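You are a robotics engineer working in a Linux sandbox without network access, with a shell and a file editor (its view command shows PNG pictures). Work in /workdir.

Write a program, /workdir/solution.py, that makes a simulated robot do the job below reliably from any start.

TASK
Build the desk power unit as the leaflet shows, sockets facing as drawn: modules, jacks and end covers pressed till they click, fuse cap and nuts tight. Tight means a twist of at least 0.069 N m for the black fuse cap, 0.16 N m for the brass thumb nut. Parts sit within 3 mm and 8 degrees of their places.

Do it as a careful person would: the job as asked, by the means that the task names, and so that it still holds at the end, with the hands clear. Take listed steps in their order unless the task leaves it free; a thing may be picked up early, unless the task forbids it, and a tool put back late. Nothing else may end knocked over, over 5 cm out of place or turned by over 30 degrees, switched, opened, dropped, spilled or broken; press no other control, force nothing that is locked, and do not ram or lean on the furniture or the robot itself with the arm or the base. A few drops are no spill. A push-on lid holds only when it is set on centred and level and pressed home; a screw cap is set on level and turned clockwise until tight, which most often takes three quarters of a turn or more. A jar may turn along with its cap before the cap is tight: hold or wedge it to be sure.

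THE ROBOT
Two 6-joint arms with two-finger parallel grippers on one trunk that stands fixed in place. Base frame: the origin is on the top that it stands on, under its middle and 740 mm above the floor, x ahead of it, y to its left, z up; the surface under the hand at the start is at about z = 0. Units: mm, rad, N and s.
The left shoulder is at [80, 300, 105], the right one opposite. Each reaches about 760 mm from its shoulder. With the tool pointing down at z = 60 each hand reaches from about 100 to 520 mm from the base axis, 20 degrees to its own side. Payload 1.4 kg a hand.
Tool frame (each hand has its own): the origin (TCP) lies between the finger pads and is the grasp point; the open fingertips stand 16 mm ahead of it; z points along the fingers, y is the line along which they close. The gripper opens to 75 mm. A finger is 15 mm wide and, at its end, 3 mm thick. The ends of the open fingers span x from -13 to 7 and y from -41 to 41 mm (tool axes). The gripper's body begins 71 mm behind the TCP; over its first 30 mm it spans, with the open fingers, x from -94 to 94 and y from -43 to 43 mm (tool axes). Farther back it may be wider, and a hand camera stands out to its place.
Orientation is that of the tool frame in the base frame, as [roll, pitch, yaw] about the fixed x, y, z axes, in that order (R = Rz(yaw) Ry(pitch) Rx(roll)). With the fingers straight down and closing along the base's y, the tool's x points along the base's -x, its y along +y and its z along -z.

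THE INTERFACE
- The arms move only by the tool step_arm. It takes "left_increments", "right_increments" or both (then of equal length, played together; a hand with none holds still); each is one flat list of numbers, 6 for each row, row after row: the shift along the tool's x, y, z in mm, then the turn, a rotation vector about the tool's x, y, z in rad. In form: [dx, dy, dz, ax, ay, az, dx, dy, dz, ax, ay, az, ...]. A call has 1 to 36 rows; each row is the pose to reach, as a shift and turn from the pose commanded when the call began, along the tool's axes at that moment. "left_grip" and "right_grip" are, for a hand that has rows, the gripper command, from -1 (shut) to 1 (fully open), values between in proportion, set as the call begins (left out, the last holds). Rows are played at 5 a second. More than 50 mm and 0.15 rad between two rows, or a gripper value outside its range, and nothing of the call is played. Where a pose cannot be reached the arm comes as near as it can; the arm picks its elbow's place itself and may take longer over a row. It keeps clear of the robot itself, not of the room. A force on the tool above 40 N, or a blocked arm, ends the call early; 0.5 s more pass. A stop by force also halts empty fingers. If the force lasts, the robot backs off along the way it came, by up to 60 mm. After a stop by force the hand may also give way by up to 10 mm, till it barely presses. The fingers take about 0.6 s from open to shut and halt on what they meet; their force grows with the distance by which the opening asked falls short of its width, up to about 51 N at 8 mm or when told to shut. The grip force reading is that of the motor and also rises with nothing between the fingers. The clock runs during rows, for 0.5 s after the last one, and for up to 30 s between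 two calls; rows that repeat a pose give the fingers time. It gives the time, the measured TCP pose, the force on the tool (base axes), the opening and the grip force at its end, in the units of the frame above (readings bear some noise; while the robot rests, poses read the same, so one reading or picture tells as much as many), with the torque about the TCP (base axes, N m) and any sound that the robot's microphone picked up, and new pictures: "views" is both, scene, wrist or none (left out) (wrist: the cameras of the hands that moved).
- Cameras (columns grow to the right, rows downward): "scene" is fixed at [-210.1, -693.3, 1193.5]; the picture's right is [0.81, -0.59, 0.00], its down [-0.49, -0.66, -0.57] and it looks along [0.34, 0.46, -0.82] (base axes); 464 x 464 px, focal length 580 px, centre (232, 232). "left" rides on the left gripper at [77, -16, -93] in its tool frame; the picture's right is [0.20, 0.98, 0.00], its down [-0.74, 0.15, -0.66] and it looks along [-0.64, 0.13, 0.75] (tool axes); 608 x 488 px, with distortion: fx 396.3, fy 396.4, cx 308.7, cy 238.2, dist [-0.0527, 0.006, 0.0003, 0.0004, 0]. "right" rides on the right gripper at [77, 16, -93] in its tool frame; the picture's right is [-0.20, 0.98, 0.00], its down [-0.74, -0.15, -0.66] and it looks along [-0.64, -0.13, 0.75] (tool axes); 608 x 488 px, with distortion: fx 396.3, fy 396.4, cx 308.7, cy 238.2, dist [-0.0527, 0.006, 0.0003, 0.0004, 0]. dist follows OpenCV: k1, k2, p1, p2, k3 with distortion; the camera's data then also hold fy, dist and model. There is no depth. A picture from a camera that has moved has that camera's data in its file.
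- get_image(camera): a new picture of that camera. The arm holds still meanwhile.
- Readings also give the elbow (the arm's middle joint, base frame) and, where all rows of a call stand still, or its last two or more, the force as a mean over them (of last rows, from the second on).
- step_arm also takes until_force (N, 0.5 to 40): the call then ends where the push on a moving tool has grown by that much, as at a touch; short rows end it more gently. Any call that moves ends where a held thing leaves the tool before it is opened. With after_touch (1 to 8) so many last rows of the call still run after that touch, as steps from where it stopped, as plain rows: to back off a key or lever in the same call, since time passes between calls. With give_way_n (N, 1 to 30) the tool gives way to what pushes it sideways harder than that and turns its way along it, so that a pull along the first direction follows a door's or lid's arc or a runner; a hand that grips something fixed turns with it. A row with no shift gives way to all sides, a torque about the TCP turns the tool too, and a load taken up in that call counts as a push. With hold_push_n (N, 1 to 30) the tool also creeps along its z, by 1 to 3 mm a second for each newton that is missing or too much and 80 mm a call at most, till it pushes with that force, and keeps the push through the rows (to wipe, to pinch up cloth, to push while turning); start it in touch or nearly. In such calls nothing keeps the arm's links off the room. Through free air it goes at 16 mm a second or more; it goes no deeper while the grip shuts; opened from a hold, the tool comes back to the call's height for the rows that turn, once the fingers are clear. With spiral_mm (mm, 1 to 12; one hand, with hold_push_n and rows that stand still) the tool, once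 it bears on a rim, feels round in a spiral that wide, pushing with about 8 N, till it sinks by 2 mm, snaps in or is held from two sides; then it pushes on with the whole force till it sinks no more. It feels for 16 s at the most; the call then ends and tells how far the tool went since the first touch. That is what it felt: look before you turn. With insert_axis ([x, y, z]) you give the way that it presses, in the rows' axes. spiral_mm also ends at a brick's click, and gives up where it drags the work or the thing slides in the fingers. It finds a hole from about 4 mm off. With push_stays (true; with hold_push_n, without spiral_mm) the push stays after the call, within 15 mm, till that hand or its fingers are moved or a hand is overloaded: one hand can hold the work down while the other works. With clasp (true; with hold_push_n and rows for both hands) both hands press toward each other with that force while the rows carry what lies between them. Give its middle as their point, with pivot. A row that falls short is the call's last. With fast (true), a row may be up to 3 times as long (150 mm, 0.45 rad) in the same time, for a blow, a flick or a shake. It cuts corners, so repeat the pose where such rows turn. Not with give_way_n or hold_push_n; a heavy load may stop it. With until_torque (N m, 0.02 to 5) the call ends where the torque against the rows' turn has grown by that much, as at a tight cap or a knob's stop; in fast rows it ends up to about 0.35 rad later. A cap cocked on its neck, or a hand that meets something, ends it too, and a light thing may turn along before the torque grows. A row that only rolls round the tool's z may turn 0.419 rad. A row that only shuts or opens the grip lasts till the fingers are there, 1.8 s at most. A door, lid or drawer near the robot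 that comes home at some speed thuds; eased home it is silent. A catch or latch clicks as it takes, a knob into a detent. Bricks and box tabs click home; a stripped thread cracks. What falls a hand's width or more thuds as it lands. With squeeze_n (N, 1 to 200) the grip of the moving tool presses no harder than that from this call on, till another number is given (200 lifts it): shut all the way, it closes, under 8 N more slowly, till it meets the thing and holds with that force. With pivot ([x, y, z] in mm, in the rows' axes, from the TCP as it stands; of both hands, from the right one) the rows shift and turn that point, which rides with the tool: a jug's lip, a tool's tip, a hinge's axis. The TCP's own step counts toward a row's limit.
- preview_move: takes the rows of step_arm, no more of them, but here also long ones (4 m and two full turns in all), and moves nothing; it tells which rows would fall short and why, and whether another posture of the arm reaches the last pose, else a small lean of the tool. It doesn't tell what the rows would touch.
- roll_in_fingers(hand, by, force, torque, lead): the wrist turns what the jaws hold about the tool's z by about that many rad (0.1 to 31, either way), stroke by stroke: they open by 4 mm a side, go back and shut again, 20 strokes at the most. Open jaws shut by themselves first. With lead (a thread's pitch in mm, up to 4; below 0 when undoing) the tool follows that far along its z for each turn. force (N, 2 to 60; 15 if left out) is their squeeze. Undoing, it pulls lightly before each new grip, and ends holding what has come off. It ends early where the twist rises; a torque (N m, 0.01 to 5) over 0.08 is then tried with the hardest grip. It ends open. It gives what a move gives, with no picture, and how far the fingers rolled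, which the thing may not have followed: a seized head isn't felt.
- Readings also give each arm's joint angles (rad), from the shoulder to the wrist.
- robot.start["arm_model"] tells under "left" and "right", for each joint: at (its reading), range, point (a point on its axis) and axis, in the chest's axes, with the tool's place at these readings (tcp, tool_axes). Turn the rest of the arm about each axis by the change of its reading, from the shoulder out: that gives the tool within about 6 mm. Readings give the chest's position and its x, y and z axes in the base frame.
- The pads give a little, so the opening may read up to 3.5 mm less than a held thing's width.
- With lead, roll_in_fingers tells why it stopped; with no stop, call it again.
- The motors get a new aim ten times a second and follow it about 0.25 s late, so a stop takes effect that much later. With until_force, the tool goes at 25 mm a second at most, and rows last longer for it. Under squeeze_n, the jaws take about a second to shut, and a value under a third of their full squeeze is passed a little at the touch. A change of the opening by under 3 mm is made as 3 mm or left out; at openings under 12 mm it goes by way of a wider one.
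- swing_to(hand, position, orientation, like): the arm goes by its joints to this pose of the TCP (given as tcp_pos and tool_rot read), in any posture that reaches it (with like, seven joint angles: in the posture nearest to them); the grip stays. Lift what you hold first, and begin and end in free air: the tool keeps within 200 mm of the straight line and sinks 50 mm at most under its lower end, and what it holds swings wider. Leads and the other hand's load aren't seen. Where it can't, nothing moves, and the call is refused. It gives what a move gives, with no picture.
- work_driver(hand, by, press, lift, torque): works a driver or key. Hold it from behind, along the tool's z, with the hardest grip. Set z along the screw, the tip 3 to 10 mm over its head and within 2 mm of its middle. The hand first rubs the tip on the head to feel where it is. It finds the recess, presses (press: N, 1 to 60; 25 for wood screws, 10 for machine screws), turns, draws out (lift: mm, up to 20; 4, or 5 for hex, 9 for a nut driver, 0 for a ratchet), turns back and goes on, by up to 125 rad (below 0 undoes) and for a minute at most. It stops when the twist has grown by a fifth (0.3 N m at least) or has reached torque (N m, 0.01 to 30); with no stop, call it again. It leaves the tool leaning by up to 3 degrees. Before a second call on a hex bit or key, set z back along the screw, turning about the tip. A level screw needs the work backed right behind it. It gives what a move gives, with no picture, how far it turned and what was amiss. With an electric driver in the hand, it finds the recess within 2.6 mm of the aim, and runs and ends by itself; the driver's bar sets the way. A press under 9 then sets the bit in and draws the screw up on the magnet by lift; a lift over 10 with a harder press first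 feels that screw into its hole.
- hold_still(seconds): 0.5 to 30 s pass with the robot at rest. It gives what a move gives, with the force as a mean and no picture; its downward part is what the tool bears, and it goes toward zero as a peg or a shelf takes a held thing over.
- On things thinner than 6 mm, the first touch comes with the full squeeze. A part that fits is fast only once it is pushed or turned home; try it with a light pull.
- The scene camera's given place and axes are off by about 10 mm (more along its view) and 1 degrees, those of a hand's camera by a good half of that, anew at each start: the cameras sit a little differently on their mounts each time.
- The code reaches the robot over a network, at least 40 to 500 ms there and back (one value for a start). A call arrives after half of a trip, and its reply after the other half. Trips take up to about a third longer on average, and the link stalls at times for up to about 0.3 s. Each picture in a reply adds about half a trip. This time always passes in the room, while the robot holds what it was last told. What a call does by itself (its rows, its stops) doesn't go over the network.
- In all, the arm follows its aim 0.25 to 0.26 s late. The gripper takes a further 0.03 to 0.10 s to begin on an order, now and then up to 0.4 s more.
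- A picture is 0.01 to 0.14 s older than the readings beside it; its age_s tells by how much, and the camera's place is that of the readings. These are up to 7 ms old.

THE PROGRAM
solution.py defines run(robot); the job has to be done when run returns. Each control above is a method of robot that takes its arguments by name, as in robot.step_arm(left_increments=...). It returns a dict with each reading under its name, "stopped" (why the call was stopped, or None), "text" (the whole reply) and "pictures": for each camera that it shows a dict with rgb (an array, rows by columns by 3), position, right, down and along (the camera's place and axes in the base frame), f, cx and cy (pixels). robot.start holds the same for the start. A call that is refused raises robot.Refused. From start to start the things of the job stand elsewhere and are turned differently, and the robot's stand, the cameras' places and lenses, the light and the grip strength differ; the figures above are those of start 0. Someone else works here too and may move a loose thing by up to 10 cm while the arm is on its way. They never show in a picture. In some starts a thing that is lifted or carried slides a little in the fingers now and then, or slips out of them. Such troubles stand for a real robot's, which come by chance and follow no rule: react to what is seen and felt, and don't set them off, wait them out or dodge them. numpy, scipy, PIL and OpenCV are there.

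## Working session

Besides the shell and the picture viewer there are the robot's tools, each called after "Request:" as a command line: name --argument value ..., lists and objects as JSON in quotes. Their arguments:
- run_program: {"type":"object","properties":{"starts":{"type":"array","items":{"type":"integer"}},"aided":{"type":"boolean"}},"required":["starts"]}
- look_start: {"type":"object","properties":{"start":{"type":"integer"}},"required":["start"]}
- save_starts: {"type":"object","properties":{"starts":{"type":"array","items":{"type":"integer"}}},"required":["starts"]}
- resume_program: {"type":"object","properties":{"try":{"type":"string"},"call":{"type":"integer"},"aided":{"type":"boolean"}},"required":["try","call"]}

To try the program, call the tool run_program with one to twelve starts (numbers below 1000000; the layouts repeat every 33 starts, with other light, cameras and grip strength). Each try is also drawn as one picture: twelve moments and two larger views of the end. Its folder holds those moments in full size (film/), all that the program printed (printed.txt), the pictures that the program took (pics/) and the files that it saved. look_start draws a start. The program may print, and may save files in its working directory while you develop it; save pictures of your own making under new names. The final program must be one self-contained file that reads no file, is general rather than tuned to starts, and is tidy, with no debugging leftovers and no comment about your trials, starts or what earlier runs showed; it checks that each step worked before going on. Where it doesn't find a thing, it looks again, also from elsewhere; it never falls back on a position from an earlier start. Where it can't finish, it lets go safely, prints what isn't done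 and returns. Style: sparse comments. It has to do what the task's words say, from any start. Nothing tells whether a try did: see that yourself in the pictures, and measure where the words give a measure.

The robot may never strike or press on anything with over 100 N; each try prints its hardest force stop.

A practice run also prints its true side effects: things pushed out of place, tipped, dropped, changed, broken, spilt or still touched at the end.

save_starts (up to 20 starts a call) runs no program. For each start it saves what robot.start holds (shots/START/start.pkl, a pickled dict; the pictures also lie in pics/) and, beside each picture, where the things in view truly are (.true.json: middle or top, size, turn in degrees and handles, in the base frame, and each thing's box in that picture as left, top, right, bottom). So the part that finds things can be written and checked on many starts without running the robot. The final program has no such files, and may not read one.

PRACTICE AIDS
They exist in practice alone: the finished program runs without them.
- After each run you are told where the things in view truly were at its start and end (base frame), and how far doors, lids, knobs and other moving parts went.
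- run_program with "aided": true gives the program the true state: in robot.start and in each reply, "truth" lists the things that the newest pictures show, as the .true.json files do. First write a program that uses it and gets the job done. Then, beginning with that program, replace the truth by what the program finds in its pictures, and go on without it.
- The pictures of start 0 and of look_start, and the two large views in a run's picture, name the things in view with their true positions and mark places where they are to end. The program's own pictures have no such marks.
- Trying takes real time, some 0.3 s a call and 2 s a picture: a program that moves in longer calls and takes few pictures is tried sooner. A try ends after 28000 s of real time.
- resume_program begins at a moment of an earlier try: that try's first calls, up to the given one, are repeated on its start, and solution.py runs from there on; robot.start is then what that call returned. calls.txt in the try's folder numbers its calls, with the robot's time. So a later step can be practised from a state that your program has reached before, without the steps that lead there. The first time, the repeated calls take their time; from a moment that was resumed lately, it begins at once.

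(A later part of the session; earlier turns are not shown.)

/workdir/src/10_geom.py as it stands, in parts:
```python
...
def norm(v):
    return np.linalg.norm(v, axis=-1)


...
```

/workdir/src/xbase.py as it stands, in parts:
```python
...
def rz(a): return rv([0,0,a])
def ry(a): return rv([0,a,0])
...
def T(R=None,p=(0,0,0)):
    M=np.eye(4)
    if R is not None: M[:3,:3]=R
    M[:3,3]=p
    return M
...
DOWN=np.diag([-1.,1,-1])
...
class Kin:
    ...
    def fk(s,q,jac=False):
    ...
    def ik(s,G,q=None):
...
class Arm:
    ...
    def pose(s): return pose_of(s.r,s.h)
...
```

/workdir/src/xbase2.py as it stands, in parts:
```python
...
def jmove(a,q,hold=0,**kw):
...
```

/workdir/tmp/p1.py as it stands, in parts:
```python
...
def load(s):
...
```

View /workdir/start0/pics/000_scene.png

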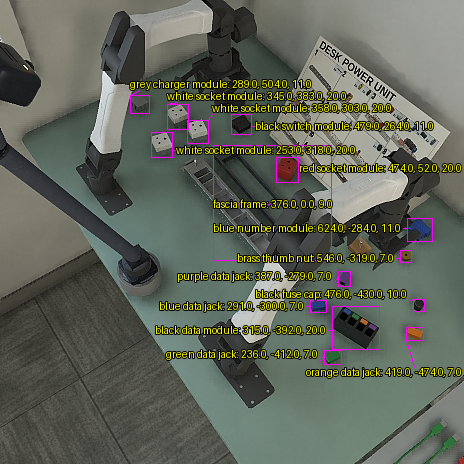

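```bash
cd /workdir && ls runs | head -40 && cat src/x1.py | cut -c1-220 | head -50 && cat tmp/mos.py
```

```text
002_start1
004_start0
005_start0
006_start11
007_start0
007_start11
007_start17
008_start0
008_start1
008_start11
008_start13
008_start16
008_start20
008_start24
008_start28
008_start6
008_start7
008_start8
008_start9
009_start0
009_start1
009_start11
009_start14
009_start16
009_start18
009_start19
009_start2
009_start3
009_start4
009_start5
009_start7
010_start0
010_start11
010_start5
011_start11
012_start11
013_start5
014_start11
015_start5
016_start0

HP=np.array([[x,y*s,z] for s in(1,-1) for x,y,z in[(7,41,16),(-13,41,16),(-94,60,-71),(20,65,-71),(95,30,-90),(75,30,-85),(-80,30,-170)]])
def run(robot):
    np.set_printoptions(precision=1,suppress=True,linewidth=200)
    A={h:Arm(robot,h) for h in('left','right')}
    tr=robot.start['truth']
    fr=[o for o in tr if o['name']=='fascia frame'][0]; fc=np.array(fr['centre'])
    LOG.append(dict(tag='start',r=robot.start))
    def safe(h,G):
        P=HP@G[:3,:3].T+G[:3,3]
        if P[:,2].min()<58: return False
        near=np.abs(P[:,1]-(fc[1]-40))<270
        if (P[near,0]>fc[0]+150+.57*P[near,2]).any(): return False
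        if P[:,1].max()>fc[1]+600 or P[:,0].max()>fc[0]+330: return False
        if np.hypot(P[:,0]-60,np.abs(P[:,1])-300).min()<110 or np.hypot(P[:,0],P[:,1]).min()<100: return False
        return ik(h,G)[1]>.06
    try:
        for h,s in(('left',1),('right',-1)):
            a=A[h];a.cmd=a.pose.copy();home=ik(h,T(rz(s*.5)@DOWN,[300,400*s,125]))[0]
            for g in(0,35,75): a.move(a.cmd,hold=4,grip=g,views='wrist',tag=f'grip{g}')
            seen=set();tg=[]
            for o in tr+EXTRA.get(round(fc[1]),[]):
                if o['name'] in seen or 'fascia' in o['name'] or s*(o['centre'][1]-fc[1]*.5)<0: continue
                seen.add(o['name']);tg.append((o['name'],np.array(o['centre'],float),2 if 'jack' in o['name'] else 3))
            tg+=[('house',fc+[-85,s*y,10],3) for y in(215,150,70,0)]+[('frame',fc+[0,s*190,5],2)]
            for name,c,n in tg:
                C=[]
                for yaw in np.arange(-3.1,3.1,.2):
                    for tilt in(-25,0,20):
                        R=rz(yaw)@ry(-np.radians(tilt))@DOWN
                        for d in(140,160,190,230):
                            G=T(R,c-R@(a.mount@[0,-.17*d,d,1])[:3])
                            if safe(h,G): C.append((G,(G@a.mount)[:3,3]-c,d));break
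                got=[]
                for k in range(min(n,len(C))):
                    sc=[(min([np.linalg.norm(v/d-w) for w in got]) if got else abs(v[1])/d)-d/300 for G,v,d in C]
                    G,v,d=C[int(np.argmax(sc))];got.append(v/d)
                    q0=ik(h,a.cmd)[0];q=ik(h,G)[0]
                    if not all((HP@(M:=fk(h,q0+(q-q0)*t))[:3,:3].T+M[:3,3])[:,2].min()>52 for t in np.linspace(0,1,20)):
                        m=(q+q0)/2;m[1]-=.15;m[2]-=.1;jmove(a,m)
                    r=jmove(a,q,views='wrist',tag=name,hold=1)
                    if r['stopped']: print(name,r['stopped']);return
            jmove(a,home)
    finally: save()
EXTRA={0:[dict(name='cover1',centre=[514,349,9]),dict(name='yellow fuse module',centre=[135,414,11])],162:[dict(name='cover1',centre=[395,485,20])]}
import sys,cv2,numpy as np,glob
# usage: mos.py out cols scale rot files...
out,cols,sc,rot=sys.argv[1],int(sys.argv[2]),float(sys.argv[3]),int(sys.argv[4])
ims=[]
for f in sys.argv[5:]:
    crop=None
    if ':' in f: f,c=f.split(':'); crop=list(map(int,c.split(',')))
    im=cv2.imread(f)
    if crop: im=im[crop[1]:crop[3],crop[0]:crop[2]]
    if rot: im=im[::-1,::-1]
    im=cv2.resize(im,None,fx=sc,fy=sc,interpolation=cv2.INTER_CUBIC if sc>1 else cv2.INTER_AREA)
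    cv2.putText(im,f.split('/')[-1][:-4],(3,14),0,0.5,(0,255,255),1)
    ims.append(im)
H=max(i.shape[0] for i in ims);W=max(i.shape[1] for i in ims)
ims=[np.pad(i,((0,H-i.shape[0]),(0,W-i.shape[1]),(0,0))) for i in ims]
while len(ims)%cols: ims.append(ims[0]*0)
cv2.imwrite(out,np.vstack([np.hstack(ims[i:i+cols]) for i in range(0,len(ims),cols)]))
```

```bash
cd /workdir && cat src/xbase.py | cut -c1-200 && cat src/xbase2.py | cut -c1-200 && ls shots/0 shots/0/pics pics && python3 tmp/mos.py tmp/m.png 1 5 0 shots/0/pics/000_scene.png:280,30,464,220
```

```text
import numpy as np, cv2, time, pickle
from scipy.spatial.transform import Rotation as Rot

def rv(v): return Rot.from_rotvec(v).as_matrix()
def vec(R): return Rot.from_matrix(R).as_rotvec()
def rz(a): return rv([0,0,a])
def ry(a): return rv([0,a,0])
def rx(a): return rv([a,0,0])
def T(R=None,p=(0,0,0)):
    M=np.eye(4)
    if R is not None: M[:3,:3]=R
    M[:3,3]=p
    return M
def inv(M): return T(M[:3,:3].T,-M[:3,:3].T@M[:3,3])
DOWN=np.diag([-1.,1,-1])
J=[0,1,3,4,5,6]
class Kin:
    def __init__(s,m,chest):
        s.q0=np.array(m['at'])[J]; s.lim=np.array(m['range'])[J]
        s.pt=np.array(m['point'])[J]+chest; s.ax=np.array(m['axis'])[J]
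        s.ax/=np.linalg.norm(s.ax,axis=1)[:,None]
        s.T0=T(Rot.from_matrix(np.array(m['tool_axes']).T).as_matrix(),np.array(m['tcp'])+chest)
    def fk(s,q,jac=False):
        M=np.eye(4); A=[];P=[]
        for i in range(6):
            A.append(M[:3,:3]@s.ax[i]);P.append(M[:3,:3]@s.pt[i]+M[:3,3])
            R=rv(s.ax[i]*(q[i]-s.q0[i]))
            M=M@T(R,s.pt[i]-R@s.pt[i])
        M=M@s.T0
        if not jac: return M
        A=np.array(A);P=np.array(P)
        return M,np.vstack([np.cross(A,M[:3,3]-P).T,A.T])
    def ik(s,G,q=None):
        q=s.q0.copy() if q is None else q.copy()
        W=np.array([1,1,1,200,200,200.])
        for it in range(100):
            M,Jm=s.fk(q,True)
            e=np.r_[G[:3,3]-M[:3,3],vec(G[:3,:3]@M[:3,:3].T)]*W
            if np.linalg.norm(e)<0.05: break
            Jw=Jm*W[:,None]
            d=np.linalg.solve(Jw.T@Jw+25*np.eye(6),Jw.T@e)
            d*=min(1,0.3/np.abs(d).max())
            q=np.clip(q+d,s.lim[:,0],s.lim[:,1])
        return q,np.linalg.norm(e)
def pose_of(r,h): return T(Rot.from_euler('xyz',r[h+'_tool_rot']).as_matrix(),r[h+'_tcp_pos'])
def cam_of(p): return T(Rot.from_matrix(np.array([p['right'],p['down'],p['along']]).T).as_matrix(),p['position'])
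LOG=[]
class Arm:
    def __init__(s,robot,h):
        s.robot=robot;s.h=h;s.r=robot.start
        s.kin=Kin(robot.start['arm_model'][h],np.array([0,0,105.]))
        s.cmd=s.pose.copy(); s.cmd[2,3]+=6
        s.mount=inv(s.pose)@cam_of(robot.start['pictures'][h]) if h in robot.start.get('pictures',{}) else None
    @property
    def pose(s): return pose_of(s.r,s.h)
    @property
    def q(s): return np.array(s.r[s.h+'_joint angles'])[J]
    def note(s,r,tag=''):
        s.r=r
        LOG.append(dict(tag=tag,h=s.h,cmd=s.cmd.copy(),r={k:v for k,v in r.items() if k!='arm_model'}))
        return r
    def rows(s,poses,tag='',grip=None,**kw):
        I=inv(s.cmd); L=[]
        for P in poses:
            D=I@P; L+=list(D[:3,3])+list(vec(D[:3,:3]))
        kw[s.h+'_increments']=[float(x) for x in L]
        if grip is not None: kw[s.h+'_grip']=float(np.clip(grip/37.5-1,-1,1))
        r=s.robot.step_arm(**kw); s.cmd=poses[-1].copy()
        return s.note(r,tag)
    def move(s,G,step=30,turn=0.12,hold=0,**kw):
        A=s.cmd; w=vec(A[:3,:3].T@G[:3,:3]); d=G[:3,3]-A[:3,3]
        n=int(min(36-hold,max(1,np.ceil(np.linalg.norm(d)/step),np.ceil(np.linalg.norm(w)/turn))))
        return s.rows([T(A[:3,:3]@rv(w*k/n),A[:3,3]+d*k/n) for k in range(1,n+1)]+[G]*hold,**kw)
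    def swing(s,G,tag='swing'):
        r=s.robot.swing_to(hand=s.h,position=[float(x) for x in G[:3,3]],orientation=[float(x) for x in Rot.from_matrix(G[:3,:3]).as_euler('xyz')])
        s.cmd=G.copy(); return s.note(r,tag)
    def err(s):
        P=s.pose
        return np.round(P[:3,3]-s.cmd[:3,3],1),np.round(np.degrees(vec(P[:3,:3]@s.cmd[:3,:3].T)),2)
def save(): pickle.dump(LOG,open('log.pkl','wb'))
def lookat(c,t,up):
    z=np.array(t,float)-c; z/=np.linalg.norm(z)
    y=np.array(up,float); y=y-z*(y@z); y/=np.linalg.norm(y)
    return T(np.array([np.cross(y,z),y,z]).T,c)
BASE={'left':np.array([60.,300,105]),'right':np.array([60.,-300,105])}
L0,L1,L2,L3,BEND=20.,264.,252.24,74.,0.2402
TOOL=np.array([44.,0,166.3])
LIM=np.array([[-2.58,2.58],[-1.536,2.059],[.035,3.054],[-1.536,1.536],[-1.536,1.536],[-2.059,2.059]])
def fk(h,a):
    th=a[1]+a[2]+a[3]-np.pi
    r=L0+L1*np.sin(a[1])+L2*np.sin(a[1]+a[2]-BEND)-L3*np.sin(th)
    z=L1*np.cos(a[1])+L2*np.cos(a[1]+a[2]-BEND)-L3*np.cos(th)
    R=rz(a[0])@ry(th)@rx(a[4])@rz(a[5])@DOWN
    return T(R,BASE[h]+[r*np.cos(a[0]),r*np.sin(a[0]),z]+R@TOOL)
def ik(h,G):
    R=G[:3,:3];W=G[:3,3]-R@TOOL-BASE[h]
    a1=np.arctan2(W[1],W[0]);M=rz(-a1)@R@DOWN
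    th=np.arctan2(M[0,2],M[2,2]);a5=-np.arcsin(M[1,2]);a6=np.arctan2(M[1,0],M[1,1])
    r=np.hypot(W[0],W[1])-L0+L3*np.sin(th);z=W[2]+L3*np.cos(th)
    c=(r*r+z*z-L1*L1-L2*L2)/(2*L1*L2)
    e=np.arccos(np.clip(c,-1,1))
    a2=np.arctan2(r,z)-np.arctan2(L2*np.sin(e),L1+L2*np.cos(e))
    a=np.array([a1,a2,e+BEND,th+np.pi-a2-e-BEND,a5,a6])
    return a,min((a-LIM[:,0]).min(),(LIM[:,1]-a).min(),e-.2)
def jmove(a,q,hold=0,**kw):
    q0=ik(a.h,a.cmd)[0]
    for n in range(1,200):
        P=[fk(a.h,q0+(q-q0)*k/n) for k in range(n+1)]
        if all(np.linalg.norm(x[:3,3]-y[:3,3])<45 and np.linalg.norm(vec(x[:3,:3].T@y[:3,:3]))<.14 for x,y in zip(P,P[1:])): break
    P=P[1:]+[P[-1]]*hold
    while len(P)>36: a.rows(P[:30]);P=P[30:]
    return a.rows(P,**kw)
pics:

shots/0:
pics
start.pkl

shots/0/pics:
000_left.json
000_left.png
000_left.true.json
000_right.json
000_right.png
000_right.true.json
000_scene.json
000_scene.png
000_scene.true.json
```

View /workdir/tmp/m.png

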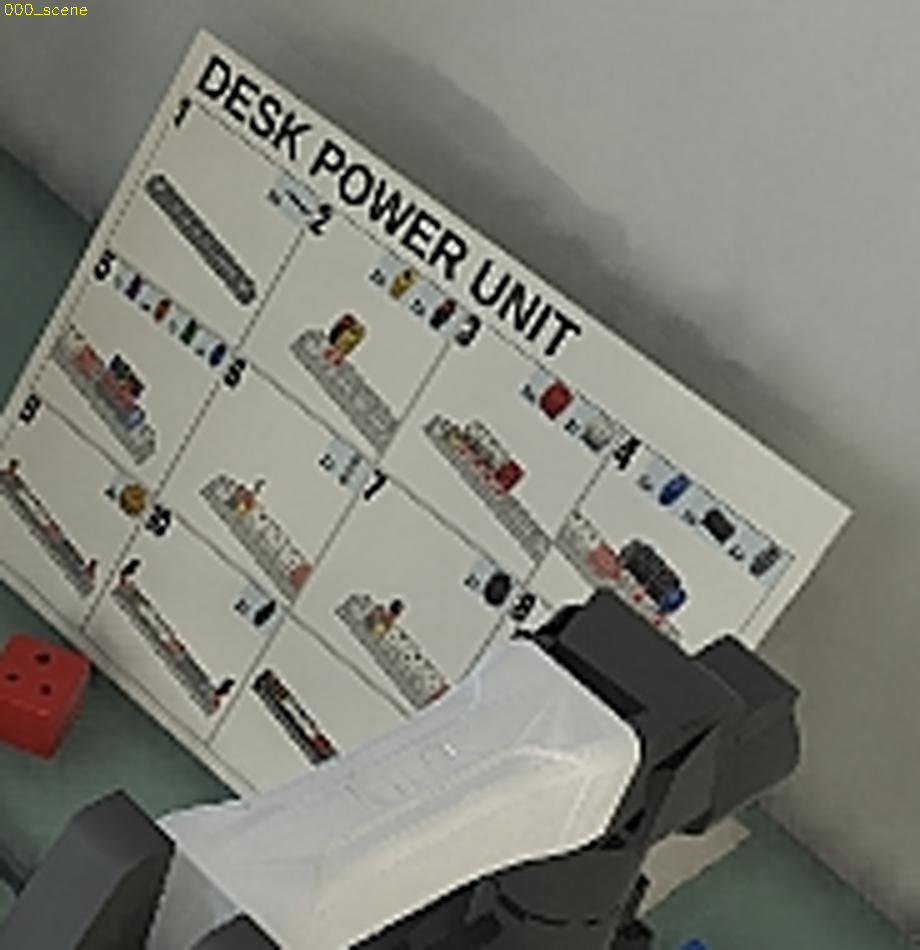

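```bash
cd /workdir && cat > src/x13.py <<'EOF'

HP=np.array([[x,y*s,z] for s in(1,-1) for x,y,z in[(7,41,16),(-13,41,16),(-94,60,-71),(20,65,-71),(95,30,-90),(75,30,-85),(-80,30,-170)]])
def run(robot):
    np.set_printoptions(precision=1,suppress=True,linewidth=200)
    a=Arm(robot,'right');a.cmd=a.pose.copy();h='right'
    def safe(G):
        P=HP@G[:3,:3].T+G[:3,3]
        if P[:,2].min()<58: return False
        if (P[:,0]>526+.57*P[:,2]).any(): return False
        return ik(h,G)[1]>.06
    try:
        for c in([590,-215,45],[590,-170,45],[590,-100,45],[660,-200,190]):
            c=np.array(c,float);C=[]
            for yaw in np.arange(-3.1,3.1,.1):
                for tilt in range(-80,81,10):
                    R=rz(yaw)@ry(-np.radians(tilt))@DOWN
                    for d in(120,135,150,170,190,230):
                        G=T(R,c-R@(a.mount@[0,-.25*d,d,1])[:3])
                        if safe(G):
                            v=(G@a.mount)[:3,3]-c
                            C.append((v@[-.87,0,.5]/np.linalg.norm(v)/d**2,G,d));break
            s,G,d=max(C,key=lambda x:x[0])
            q0=ik(h,a.cmd)[0];q=ik(h,G)[0]
            print(c,d,q,[safe(fk(h,q0+(q-q0)*t)) for t in np.linspace(0,1,12)])
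            if hasattr(robot,'dry'): a.cmd=G;continue
            r=jmove(a,q,views='wrist',hold=3)
            if r['stopped']: print(r['stopped']);return
    finally: pass
EOF
cat src/xbase.py src/xbase2.py src/x13.py > tmp/explore.py && cd tmp && python3 -c "
import pickle,explore
class R: dry=1
r=R();r.start=pickle.load(open('../shots/0/start.pkl','rb'))
explore.run(r)
"
```

```text
[ 590. -215.   45.] 170 [ 0.2  0.4  1.6  0.5 -0.  -0.1] [np.True_, np.True_, np.True_, np.True_, np.True_, np.True_, np.True_, np.True_, np.True_, np.True_, np.True_, np.True_]
[ 590. -170.   45.] 170 [ 0.3  0.5  1.5  0.5 -0.1 -0.1] [np.True_, np.True_, np.True_, np.True_, np.True_, np.True_, np.True_, np.True_, np.True_, np.True_, np.True_, np.True_]
[ 590. -100.   45.] 170 [ 0.4  0.6  1.3  0.6 -0.2 -0.3] [np.True_, np.True_, np.True_, np.True_, np.True_, np.True_, np.True_, np.True_, np.True_, np.True_, np.True_, np.True_]
[ 660. -200.  190.] 150 [ 0.2  0.8  0.5  1.  -0.2 -0.1] [np.True_, False, False, False, False, False, False, False, False, False, False, np.True_]
```

```bash
cd /workdir && sed -i 's/,\[660,-200,190\])/)/' src/x13.py && cat src/xbase.py src/xbase2.py src/x13.py > solution.py
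```

```text
(no output)
```

Request:
run_program --starts '[0]'

```text
start 0: the program ran to its end; ended at 0 s after 0 calls; force stops 0; side effects: none; picture: runs/043_start0/film.png
truly, at the start (base frame, mm): cartridge fuse middle [472.0, -238.0, 21.0], turned -91.0 degrees; fascia frame middle [376.0, 0.0, 9.0], turned -91.0 degrees; black switch module middle [479.0, 264.0, 11.0], turned -90.0 degrees; white socket module middle [253.0, 318.0, 20.0], turned -103.0 degrees; white socket module middle [358.0, 303.0, 20.0], turned -104.0 degrees; white socket module middle [345.0, 383.0, 20.0], turned -95.0 degrees; red socket module middle [474.0, 52.0, 20.0], turned -62.0 degrees; grey charger module middle [289.0, 504.0, 11.0], turned 1.0 degrees; black data module middle [315.0, -392.0, 20.0], turned -72.0 degrees; blue number module middle [624.0, -284.0, 11.0], turned 178.0 degrees; blue data jack middle [291.0, -300.0, 7.0], turned -26.0 degrees; green data jack middle [236.0, -412.0, 7.0], turned 172.0 degrees; orange data jack middle [419.0, -474.0, 7.0], turned 120.0 degrees; purple data jack middle [387.0, -279.0, 7.0], turned 28.0 degrees; black fuse cap middle [476.0, -430.0, 10.0], turned -59.0 degrees; brass thumb nut middle [546.0, -319.0, 7.0], turned -98.0 degrees
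truly, at the end (base frame, mm): cartridge fuse middle [472.0, -238.0, 21.0], turned -91.0 degrees; fascia frame middle [376.0, 0.0, 9.0], turned -91.0 degrees; black switch module middle [479.0, 264.0, 11.0], turned -90.0 degrees; white socket module middle [253.0, 318.0, 20.0], turned -103.0 degrees; white socket module middle [358.0, 303.0, 20.0], turned -104.0 degrees; white socket module middle [345.0, 383.0, 20.0], turned -95.0 degrees; red socket module middle [474.0, 52.0, 20.0], turned -62.0 degrees; grey charger module middle [289.0, 504.0, 11.0], turned 1.0 degrees; black data module middle [315.0, -392.0, 20.0], turned -72.0 degrees; blue number module middle [624.0, -284.0, 11.0], turned 178.0 degrees; blue data jack middle [291.0, -300.0, 7.0], turned -26.0 degrees; green data jack middle [236.0, -412.0, 7.0], turned 172.0 degrees; orange data jack middle [419.0, -474.0, 7.0], turned 120.0 degrees; purple data jack middle [387.0, -279.0, 7.0], turned 28.0 degrees; black fuse cap middle [476.0, -430.0, 10.0], turned -59.0 degrees; brass thumb nut middle [546.0, -319.0, 7.0], turned -98.0 degrees
[ 590. -215.   45.] 170 [ 0.2  0.4  1.6  0.5 -0.  -0.1] [np.True_, np.True_, np.True_, np.True_, np.True_, np.True_, np.True_, np.True_, np.True_, np.True_, np.True_, np.True_]
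[ 590. -170.   45.] 170 [ 0.3  0.5  1.5  0.5 -0.1 -0.1] [np.True_, np.True_, np.True_, np.True_, np.True_, np.True_, np.True_, np.True_, np.True_, np.True_, np.True_, np.True_]
[ 590. -100.   45.] 170 [ 0.4  0.6  1.3  0.6 -0.2 -0.3] [np.True_, np.True_, np.True_, np.True_, np.True_, np.True_, np.True_, np.True_, np.True_, np.True_, np.True_, np.True_]
```

```bash
cd /workdir && sed -i "/hasattr(robot,'dry')/d; /print(c,d,q/d" src/x13.py && cat src/xbase.py src/xbase2.py src/x13.py > solution.py
```

```text
(no output)
```

Request:
run_program --starts '[0]'

```text
start 0: the program ran to its end; ended at 6 s after 3 calls; force stops 0; side effects: none; picture: runs/044_start0/film.png
truly, at the start (base frame, mm): cartridge fuse middle [472.0, -238.0, 21.0], turned -91.0 degrees; fascia frame middle [376.0, 0.0, 9.0], turned -91.0 degrees; black switch module middle [479.0, 264.0, 11.0], turned -90.0 degrees; white socket module middle [253.0, 318.0, 20.0], turned -103.0 degrees; white socket module middle [358.0, 303.0, 20.0], turned -104.0 degrees; white socket module middle [345.0, 383.0, 20.0], turned -95.0 degrees; red socket module middle [474.0, 52.0, 20.0], turned -62.0 degrees; grey charger module middle [289.0, 504.0, 11.0], turned 1.0 degrees; black data module middle [315.0, -392.0, 20.0], turned -72.0 degrees; blue number module middle [624.0, -284.0, 11.0], turned 178.0 degrees; blue data jack middle [291.0, -300.0, 7.0], turned -26.0 degrees; green data jack middle [236.0, -412.0, 7.0], turned 172.0 degrees; orange data jack middle [419.0, -474.0, 7.0], turned 120.0 degrees; purple data jack middle [387.0, -279.0, 7.0], turned 28.0 degrees; black fuse cap middle [476.0, -430.0, 10.0], turned -59.0 degrees; brass thumb nut middle [546.0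, -319.0, 7.0], turned -98.0 degrees
truly, at the end (base frame, mm): fascia frame middle [376.0, 0.0, 9.0], turned -91.0 degrees; black switch module middle [479.0, 264.0, 11.0], turned -90.0 degrees; white socket module middle [253.0, 318.0, 20.0], turned -103.0 degrees; white socket module middle [358.0, 303.0, 20.0], turned -104.0 degrees; white socket module middle [345.0, 383.0, 20.0], turned -95.0 degrees; red socket module middle [474.0, 52.0, 20.0], turned -62.0 degrees; grey charger module middle [289.0, 504.0, 11.0], turned 1.0 degrees; black data module middle [315.0, -392.0, 20.0], turned -72.0 degrees; blue number module middle [624.0, -284.0, 11.0], turned 178.0 degrees; blue data jack middle [291.0, -300.0, 7.0], turned -26.0 degrees; green data jack middle [236.0, -412.0, 7.0], turned 172.0 degrees; orange data jack middle [419.0, -474.0, 7.0], turned 120.0 degrees; purple data jack middle [387.0, -279.0, 7.0], turned 28.0 degrees; black fuse cap middle [476.0, -430.0, 10.0], turned -59.0 degrees; brass thumb nut middle [546.0, -319.0, 7.0], turned -98.0 degrees; black end cover middle [514.0, 349.0, 9.0], turned -145.0 degrees
```

```bash
cd /workdir && ./mk && ls runs/044_start0/pics && python3 tmp/mos.py tmp/m.png 1 2 0 $(ls runs/044_start0/pics/*right.png | tail -3 | head -2)
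```

```text
000_left.json
000_left.png
000_right.json
000_right.png
000_scene.json
000_scene.png
001_right.json
001_right.png
002_right.json
002_right.png
003_right.json
003_right.png
```

View /workdir/tmp/m.png

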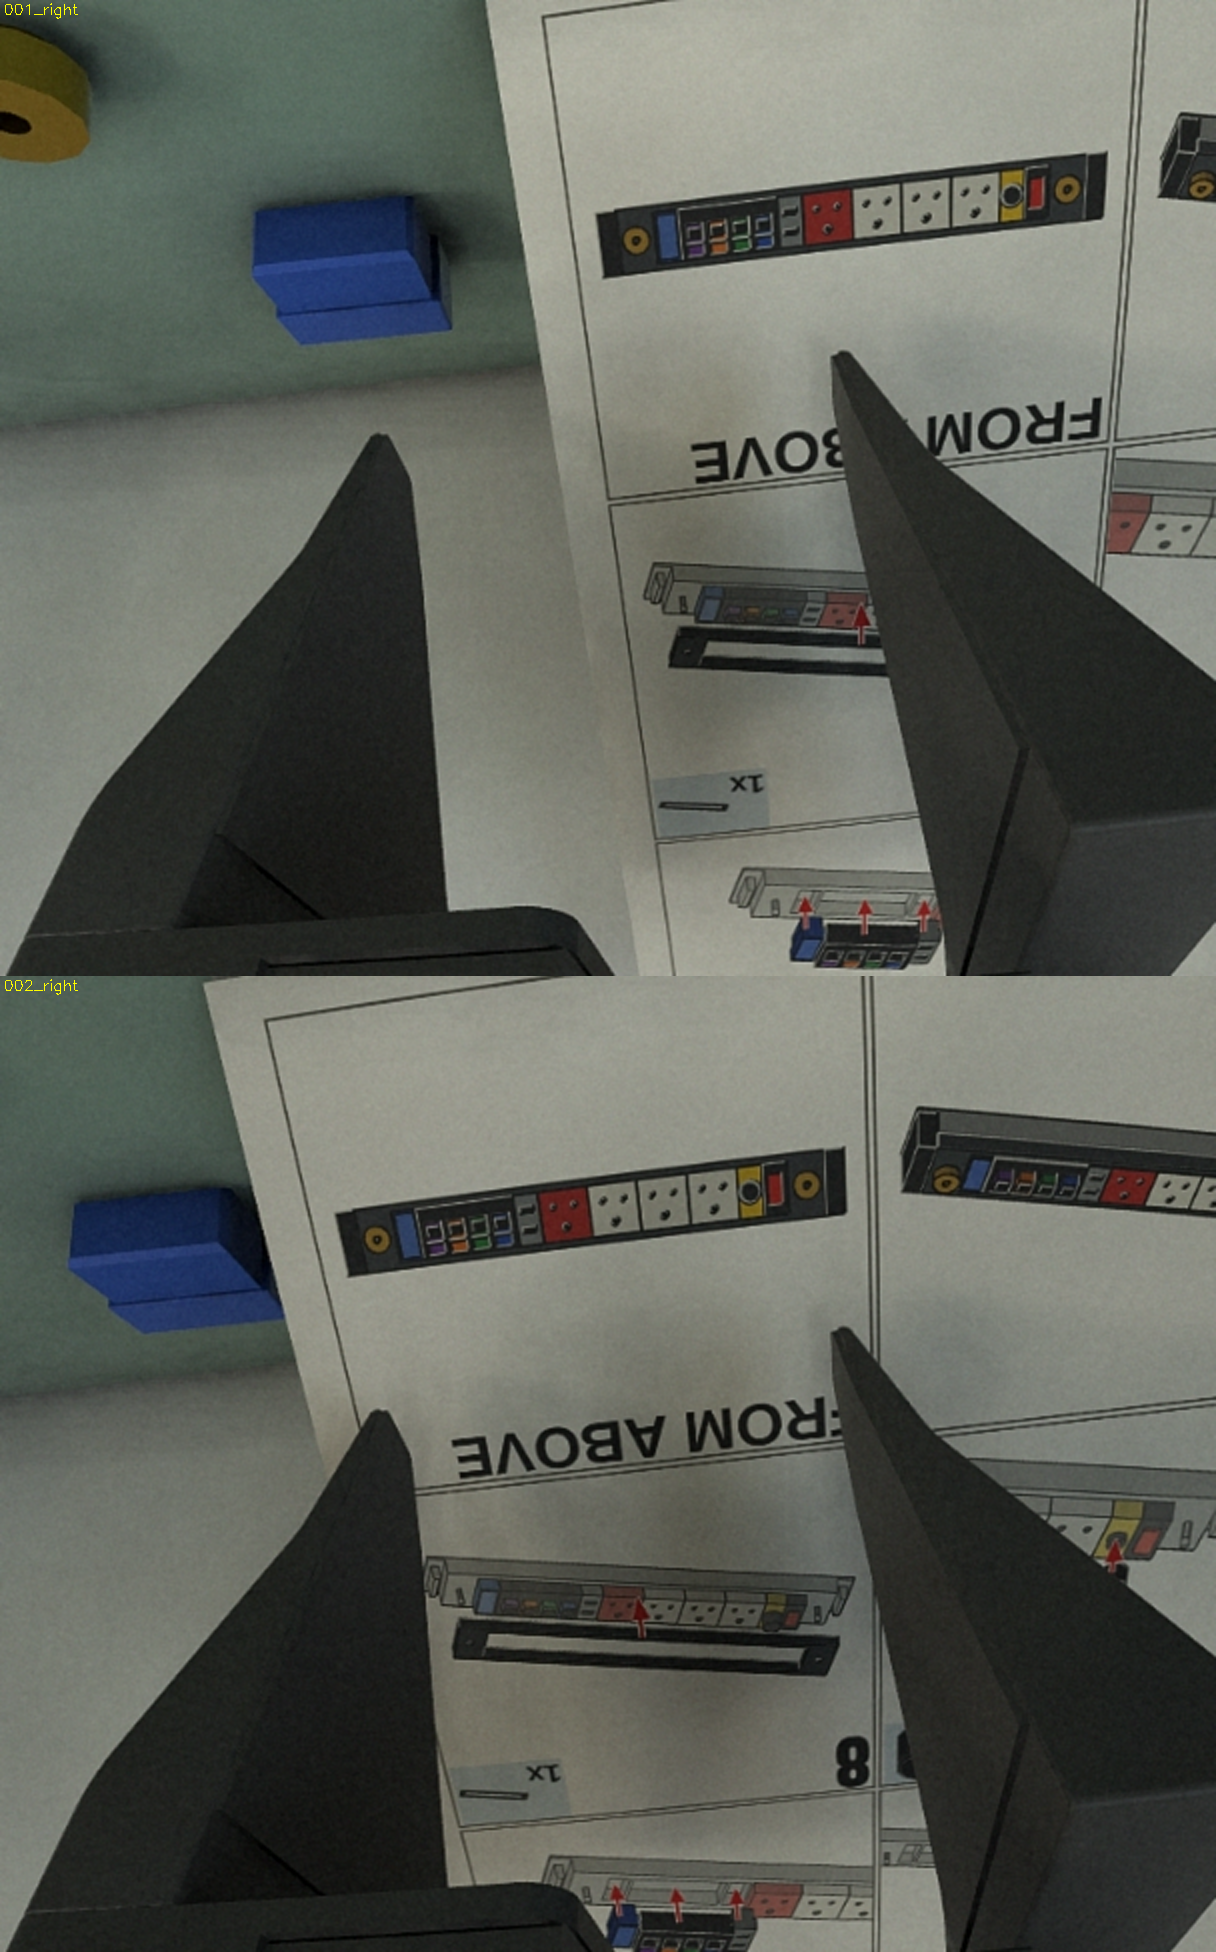

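```bash
cd /workdir && cat > tmp/lf.py <<'EOF'
import cv2,numpy as np,glob
def up(n): return cv2.resize(cv2.imread(f'shots/{n}/pics/000_scene.png'),None,fx=3,fy=3,interpolation=cv2.INTER_CUBIC)
ref=up(0)
quad=np.float32([[200,28],[855,512],[540,1020],[-90,510]])/5+[280,30]
quad=np.float32(quad*3)
mask=np.zeros(ref.shape[:2],np.uint8);cv2.fillConvexPoly(mask,quad.astype(int),255)
dst=np.float32([[0,0],[300,0],[300,210],[0,210]])
H0=cv2.getPerspectiveTransform(quad,dst)
s=cv2.SIFT_create(contrastThreshold=.01)
k0,d0=s.detectAndCompute(cv2.cvtColor(ref,cv2.COLOR_BGR2GRAY),mask)
out=[]
for n in range(33):
    im=up(n);k,d=s.detectAndCompute(cv2.cvtColor(im,cv2.COLOR_BGR2GRAY),None)
    m=[a for a,b in cv2.BFMatcher().knnMatch(d0,d,k=2) if a.distance<.85*b.distance]
    H,inl=cv2.findHomography(np.float32([k[a.trainIdx].pt for a in m]),np.float32([k0[a.queryIdx].pt for a in m]),cv2.RANSAC,4,maxIters=20000)
    w=cv2.warpPerspective(im,H0@H,(300,210),flags=cv2.INTER_AREA)
    w=np.clip(w*(215/max(np.percentile(w,80),1)),0,255).astype(np.uint8)
    cv2.putText(w,f'{n}:{inl.sum()}',(230,14),0,.5,(0,0,255),1);out.append(w)
while len(out)%5: out.append(out[0]*0)
cv2.imwrite('tmp/m.png',np.vstack([np.hstack(out[i:i+5]) for i in range(0,len(out),5)]))
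EOF
python3 tmp/lf.py
```

```text
(no output)
```

View /workdir/tmp/m.png

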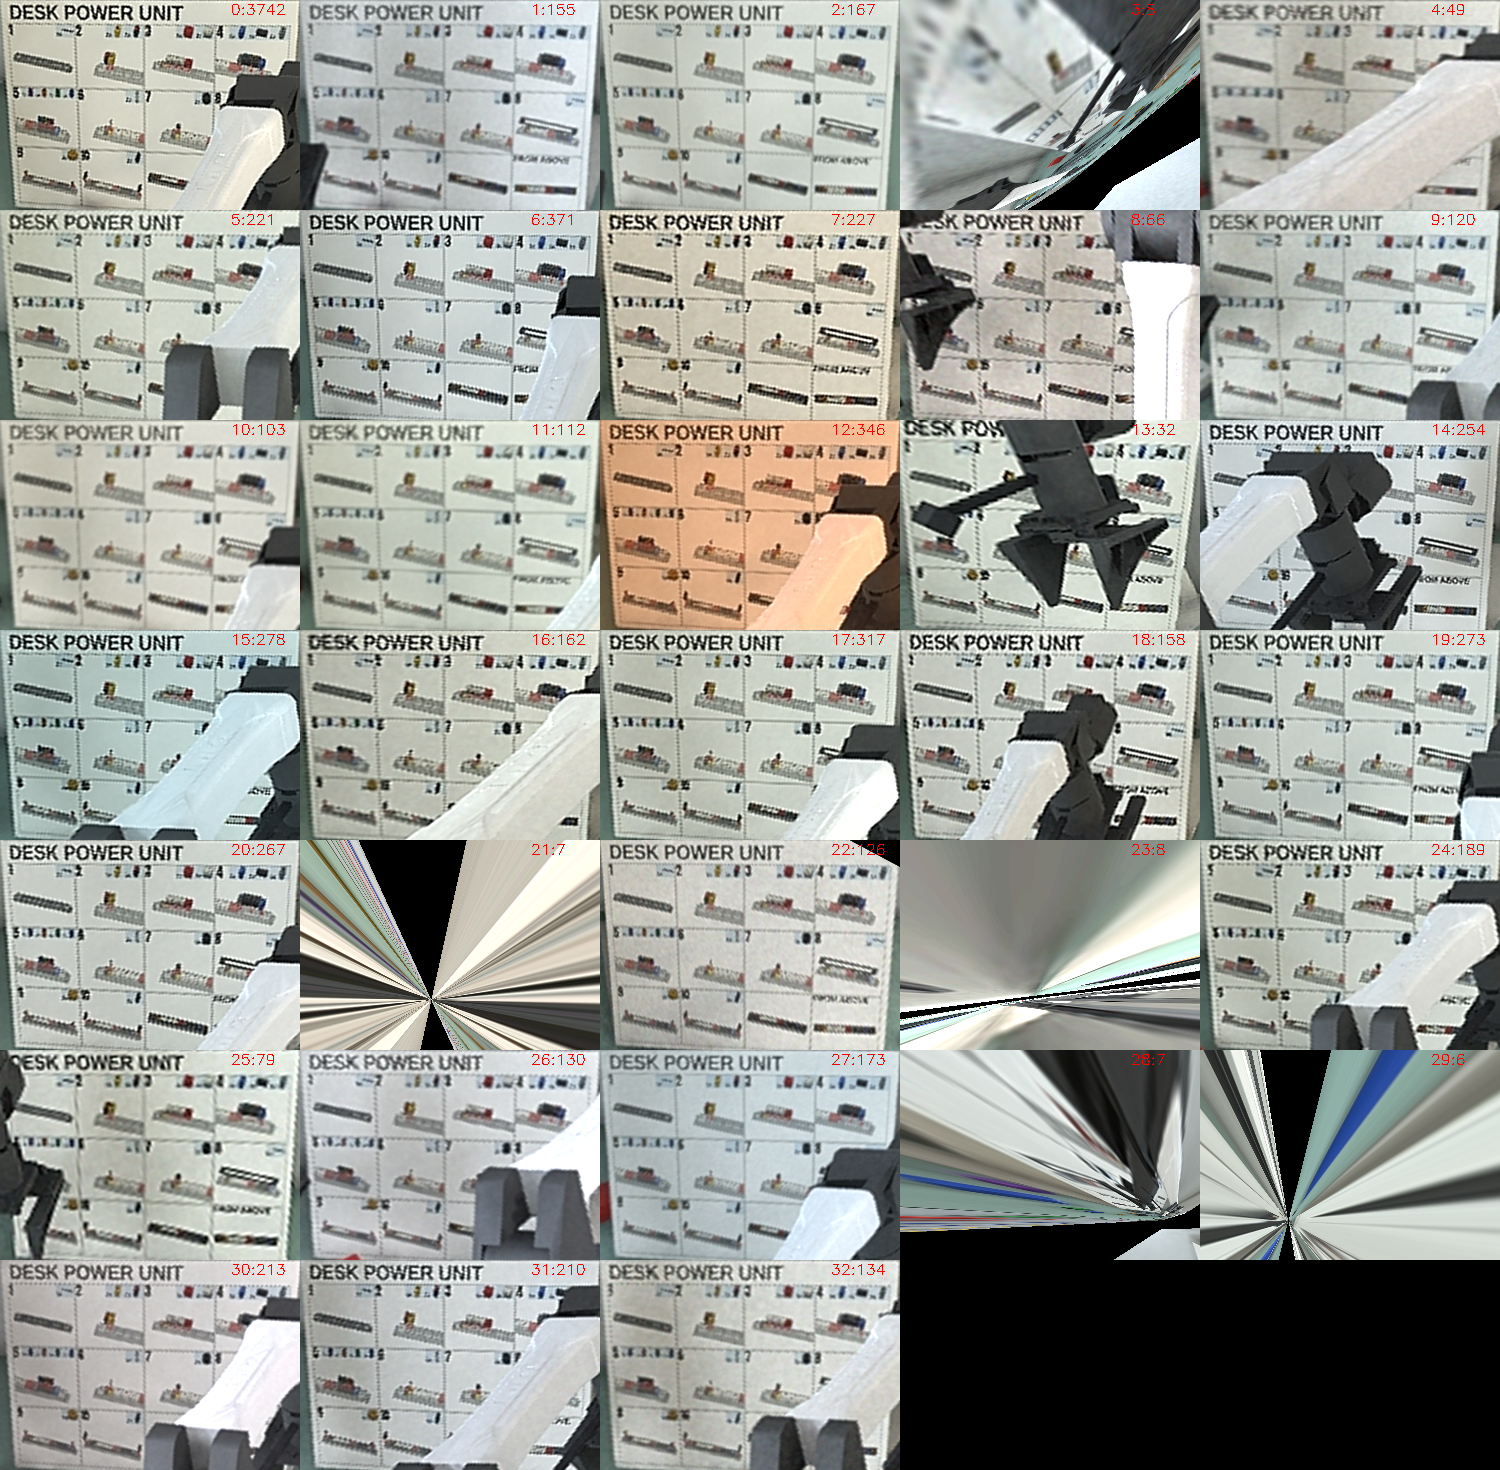

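```bash
cd /workdir && ./mk && wc solution.py && head -30 solution.py && tail -15 solution.py && md5sum solution.py && cp solution.py bak/solution_045.py && df -h /workdir | tail -1 && du -sh runs
```

```text
  2305  14107 116912 solution.py
"""Builds the desk power unit with two arms and their hand cameras.

The hands survey the top, and every part is found by fitting its edges to the pictures. A part is set down and
taken again until it hangs upright from a hand that reaches its place, and is then guided in by sight.
"""
import contextlib
import itertools
import re

import cv2
import numpy as np
from scipy import ndimage
from scipy.spatial import ConvexHull
from scipy.spatial.distance import cdist
from scipy.spatial.transform import Rotation

DEG = np.pi / 180
UP = np.array([0., 0, 1])
DOWN = np.diag([-1., 1, -1])


class Failed(Exception):
    """A step did not work out."""


# ---------------------------------------------------------------- geometry

def rot(vector):
    return cv2.Rodrigues(np.array(vector, float))[0]

                self.park(arm)


def run(robot):
    builder, to_do = Builder(robot), list(STEPS)
    try:
        builder.survey()
        while to_do:
            builder.install(to_do[0])
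            to_do.pop(0)
    except Failed as trouble:
        print('giving up:', trouble)
    finally:
        builder.withdraw()
        print('not done: ' + ', '.join(step.kind.name for step in to_do) if to_do else 'the unit is built')
26c6549f67c08dc298b5c49bb08c6182  solution.py
/dev/vda        252G  7.9G   74G  10% /
6.0G	runs
```

Request:
run_program --starts '[430,435,436,437,439,440,442,443,444,445,448,449]'

```text
start 430: the simulator could not run this start; take another

start 435: the simulator could not run this start; take another

start 436: the simulator could not run this start; take another

start 437: the simulator could not run this start; take another

start 439: the simulator could not run this start; take another

start 440: the simulator could not run this start; take another

start 442: the simulator could not run this start; take another

start 443: the simulator could not run this start; take another

start 444: the simulator could not run this start; take another

start 445: the simulator could not run this start; take another

start 448: the simulator could not run this start; take another

start 449: the simulator could not run this start; take another
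```

```bash
cd /workdir && ls -dt runs/* | head -14 && free -m && ps aux --sort=-rss | head -8 | cut -c1-200 && for d in runs/045*; do echo $d $(ls $d) $(ls $d/pics 2>/dev/null | wc -l); done; md5sum solution.py
```

```text
runs/045_start443
runs/045_start444
runs/045_start435
runs/045_start449
runs/045_start442
runs/045_start440
runs/045_start430
runs/045_start437
runs/045_start445
runs/045_start448
runs/045_start439
runs/045_start436
runs/044_start0
runs/043_start0
               total        used        free      shared  buff/cache   available
Mem:            3984         353        3649          13         211        3631
Swap:              0           0           0
USER       PID %CPU %MEM    VSZ   RSS TTY      STAT START   TIME COMMAND
root         1  0.5  0.3  65248 13160 ?        S<Ll 14:28   1:26 /process_api --firecracker-init --addr 0.0.0.0:2024 --max-ws-buffer-size 32768 --block-local-connections --log-vsock-port 5002 --contro
agent     3219  0.0  0.1   5764  4804 ?        Ss   14:32   0:00 bash /dev/fd/3
agent     5691  0.0  0.1   7112  4220 ?        R    18:38   0:00 ps aux --sort=-rss
agent     5693  0.0  0.0   7696  3348 ?        S    18:38   0:00 cut -c1-200
agent     5692  0.0  0.0   7696  3252 ?        S    18:38   0:00 head -8
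agent     5684  0.0  0.0   5764  2992 ?        S    18:38   0:00 bash /dev/fd/3
runs/045_start430 pics printed.txt solution.py 98
runs/045_start435 pics printed.txt solution.py 94
runs/045_start436 pics printed.txt solution.py 96
runs/045_start437 pics printed.txt solution.py 104
runs/045_start439 pics printed.txt solution.py 104
runs/045_start440 pics printed.txt solution.py 92
runs/045_start442 pics printed.txt solution.py 100
runs/045_start443 pics printed.txt solution.py 102
runs/045_start444 pics printed.txt solution.py 104
runs/045_start445 pics printed.txt solution.py 104
runs/045_start448 pics printed.txt solution.py 110
runs/045_start449 pics printed.txt solution.py 88
26c6549f67c08dc298b5c49bb08c6182  solution.py
```

```bash
cd /workdir && for d in runs/045*; do echo $d $(ls -l --time-style=full-iso -t $d/pics | sed -n 2p | awk '{print $7,$9}') "$(head -c 300 $d/printed.txt)"; done; uptime; dmesg 2>/dev/null | tail -5; ls -l --time-style=full-iso runs/042_start3{30,60}/pics | sed -n '2p;$p'
```

```text
runs/045_start430 00:00:00.000000000 000_left.json 
runs/045_start435 00:00:00.000000000 000_left.json 
runs/045_start436 00:00:00.000000000 000_left.json 
runs/045_start437 00:00:00.000000000 000_left.json 
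runs/045_start439 00:00:00.000000000 000_left.json 
runs/045_start440 00:00:00.000000000 000_left.json 
runs/045_start442 00:00:00.000000000 000_left.json 
runs/045_start443 00:00:00.000000000 000_left.json 
runs/045_start444 00:00:00.000000000 000_left.json 
runs/045_start445 00:00:00.000000000 000_left.json 
runs/045_start448 00:00:00.000000000 000_left.json trying again: the right hand fell short
runs/045_start449 00:00:00.000000000 000_left.json trying again: the left hand fell short
trying again: the left hand fell short
trying again: the left hand fell short
 18:39:12 up  4:10,  0 users,  load average: 0.06, 2.33, 2.12
total 116236
-rw-r--r-- 1 agent agent 440000 1970-01-01 00:00:00.000000000 +0000 801_right.png
```

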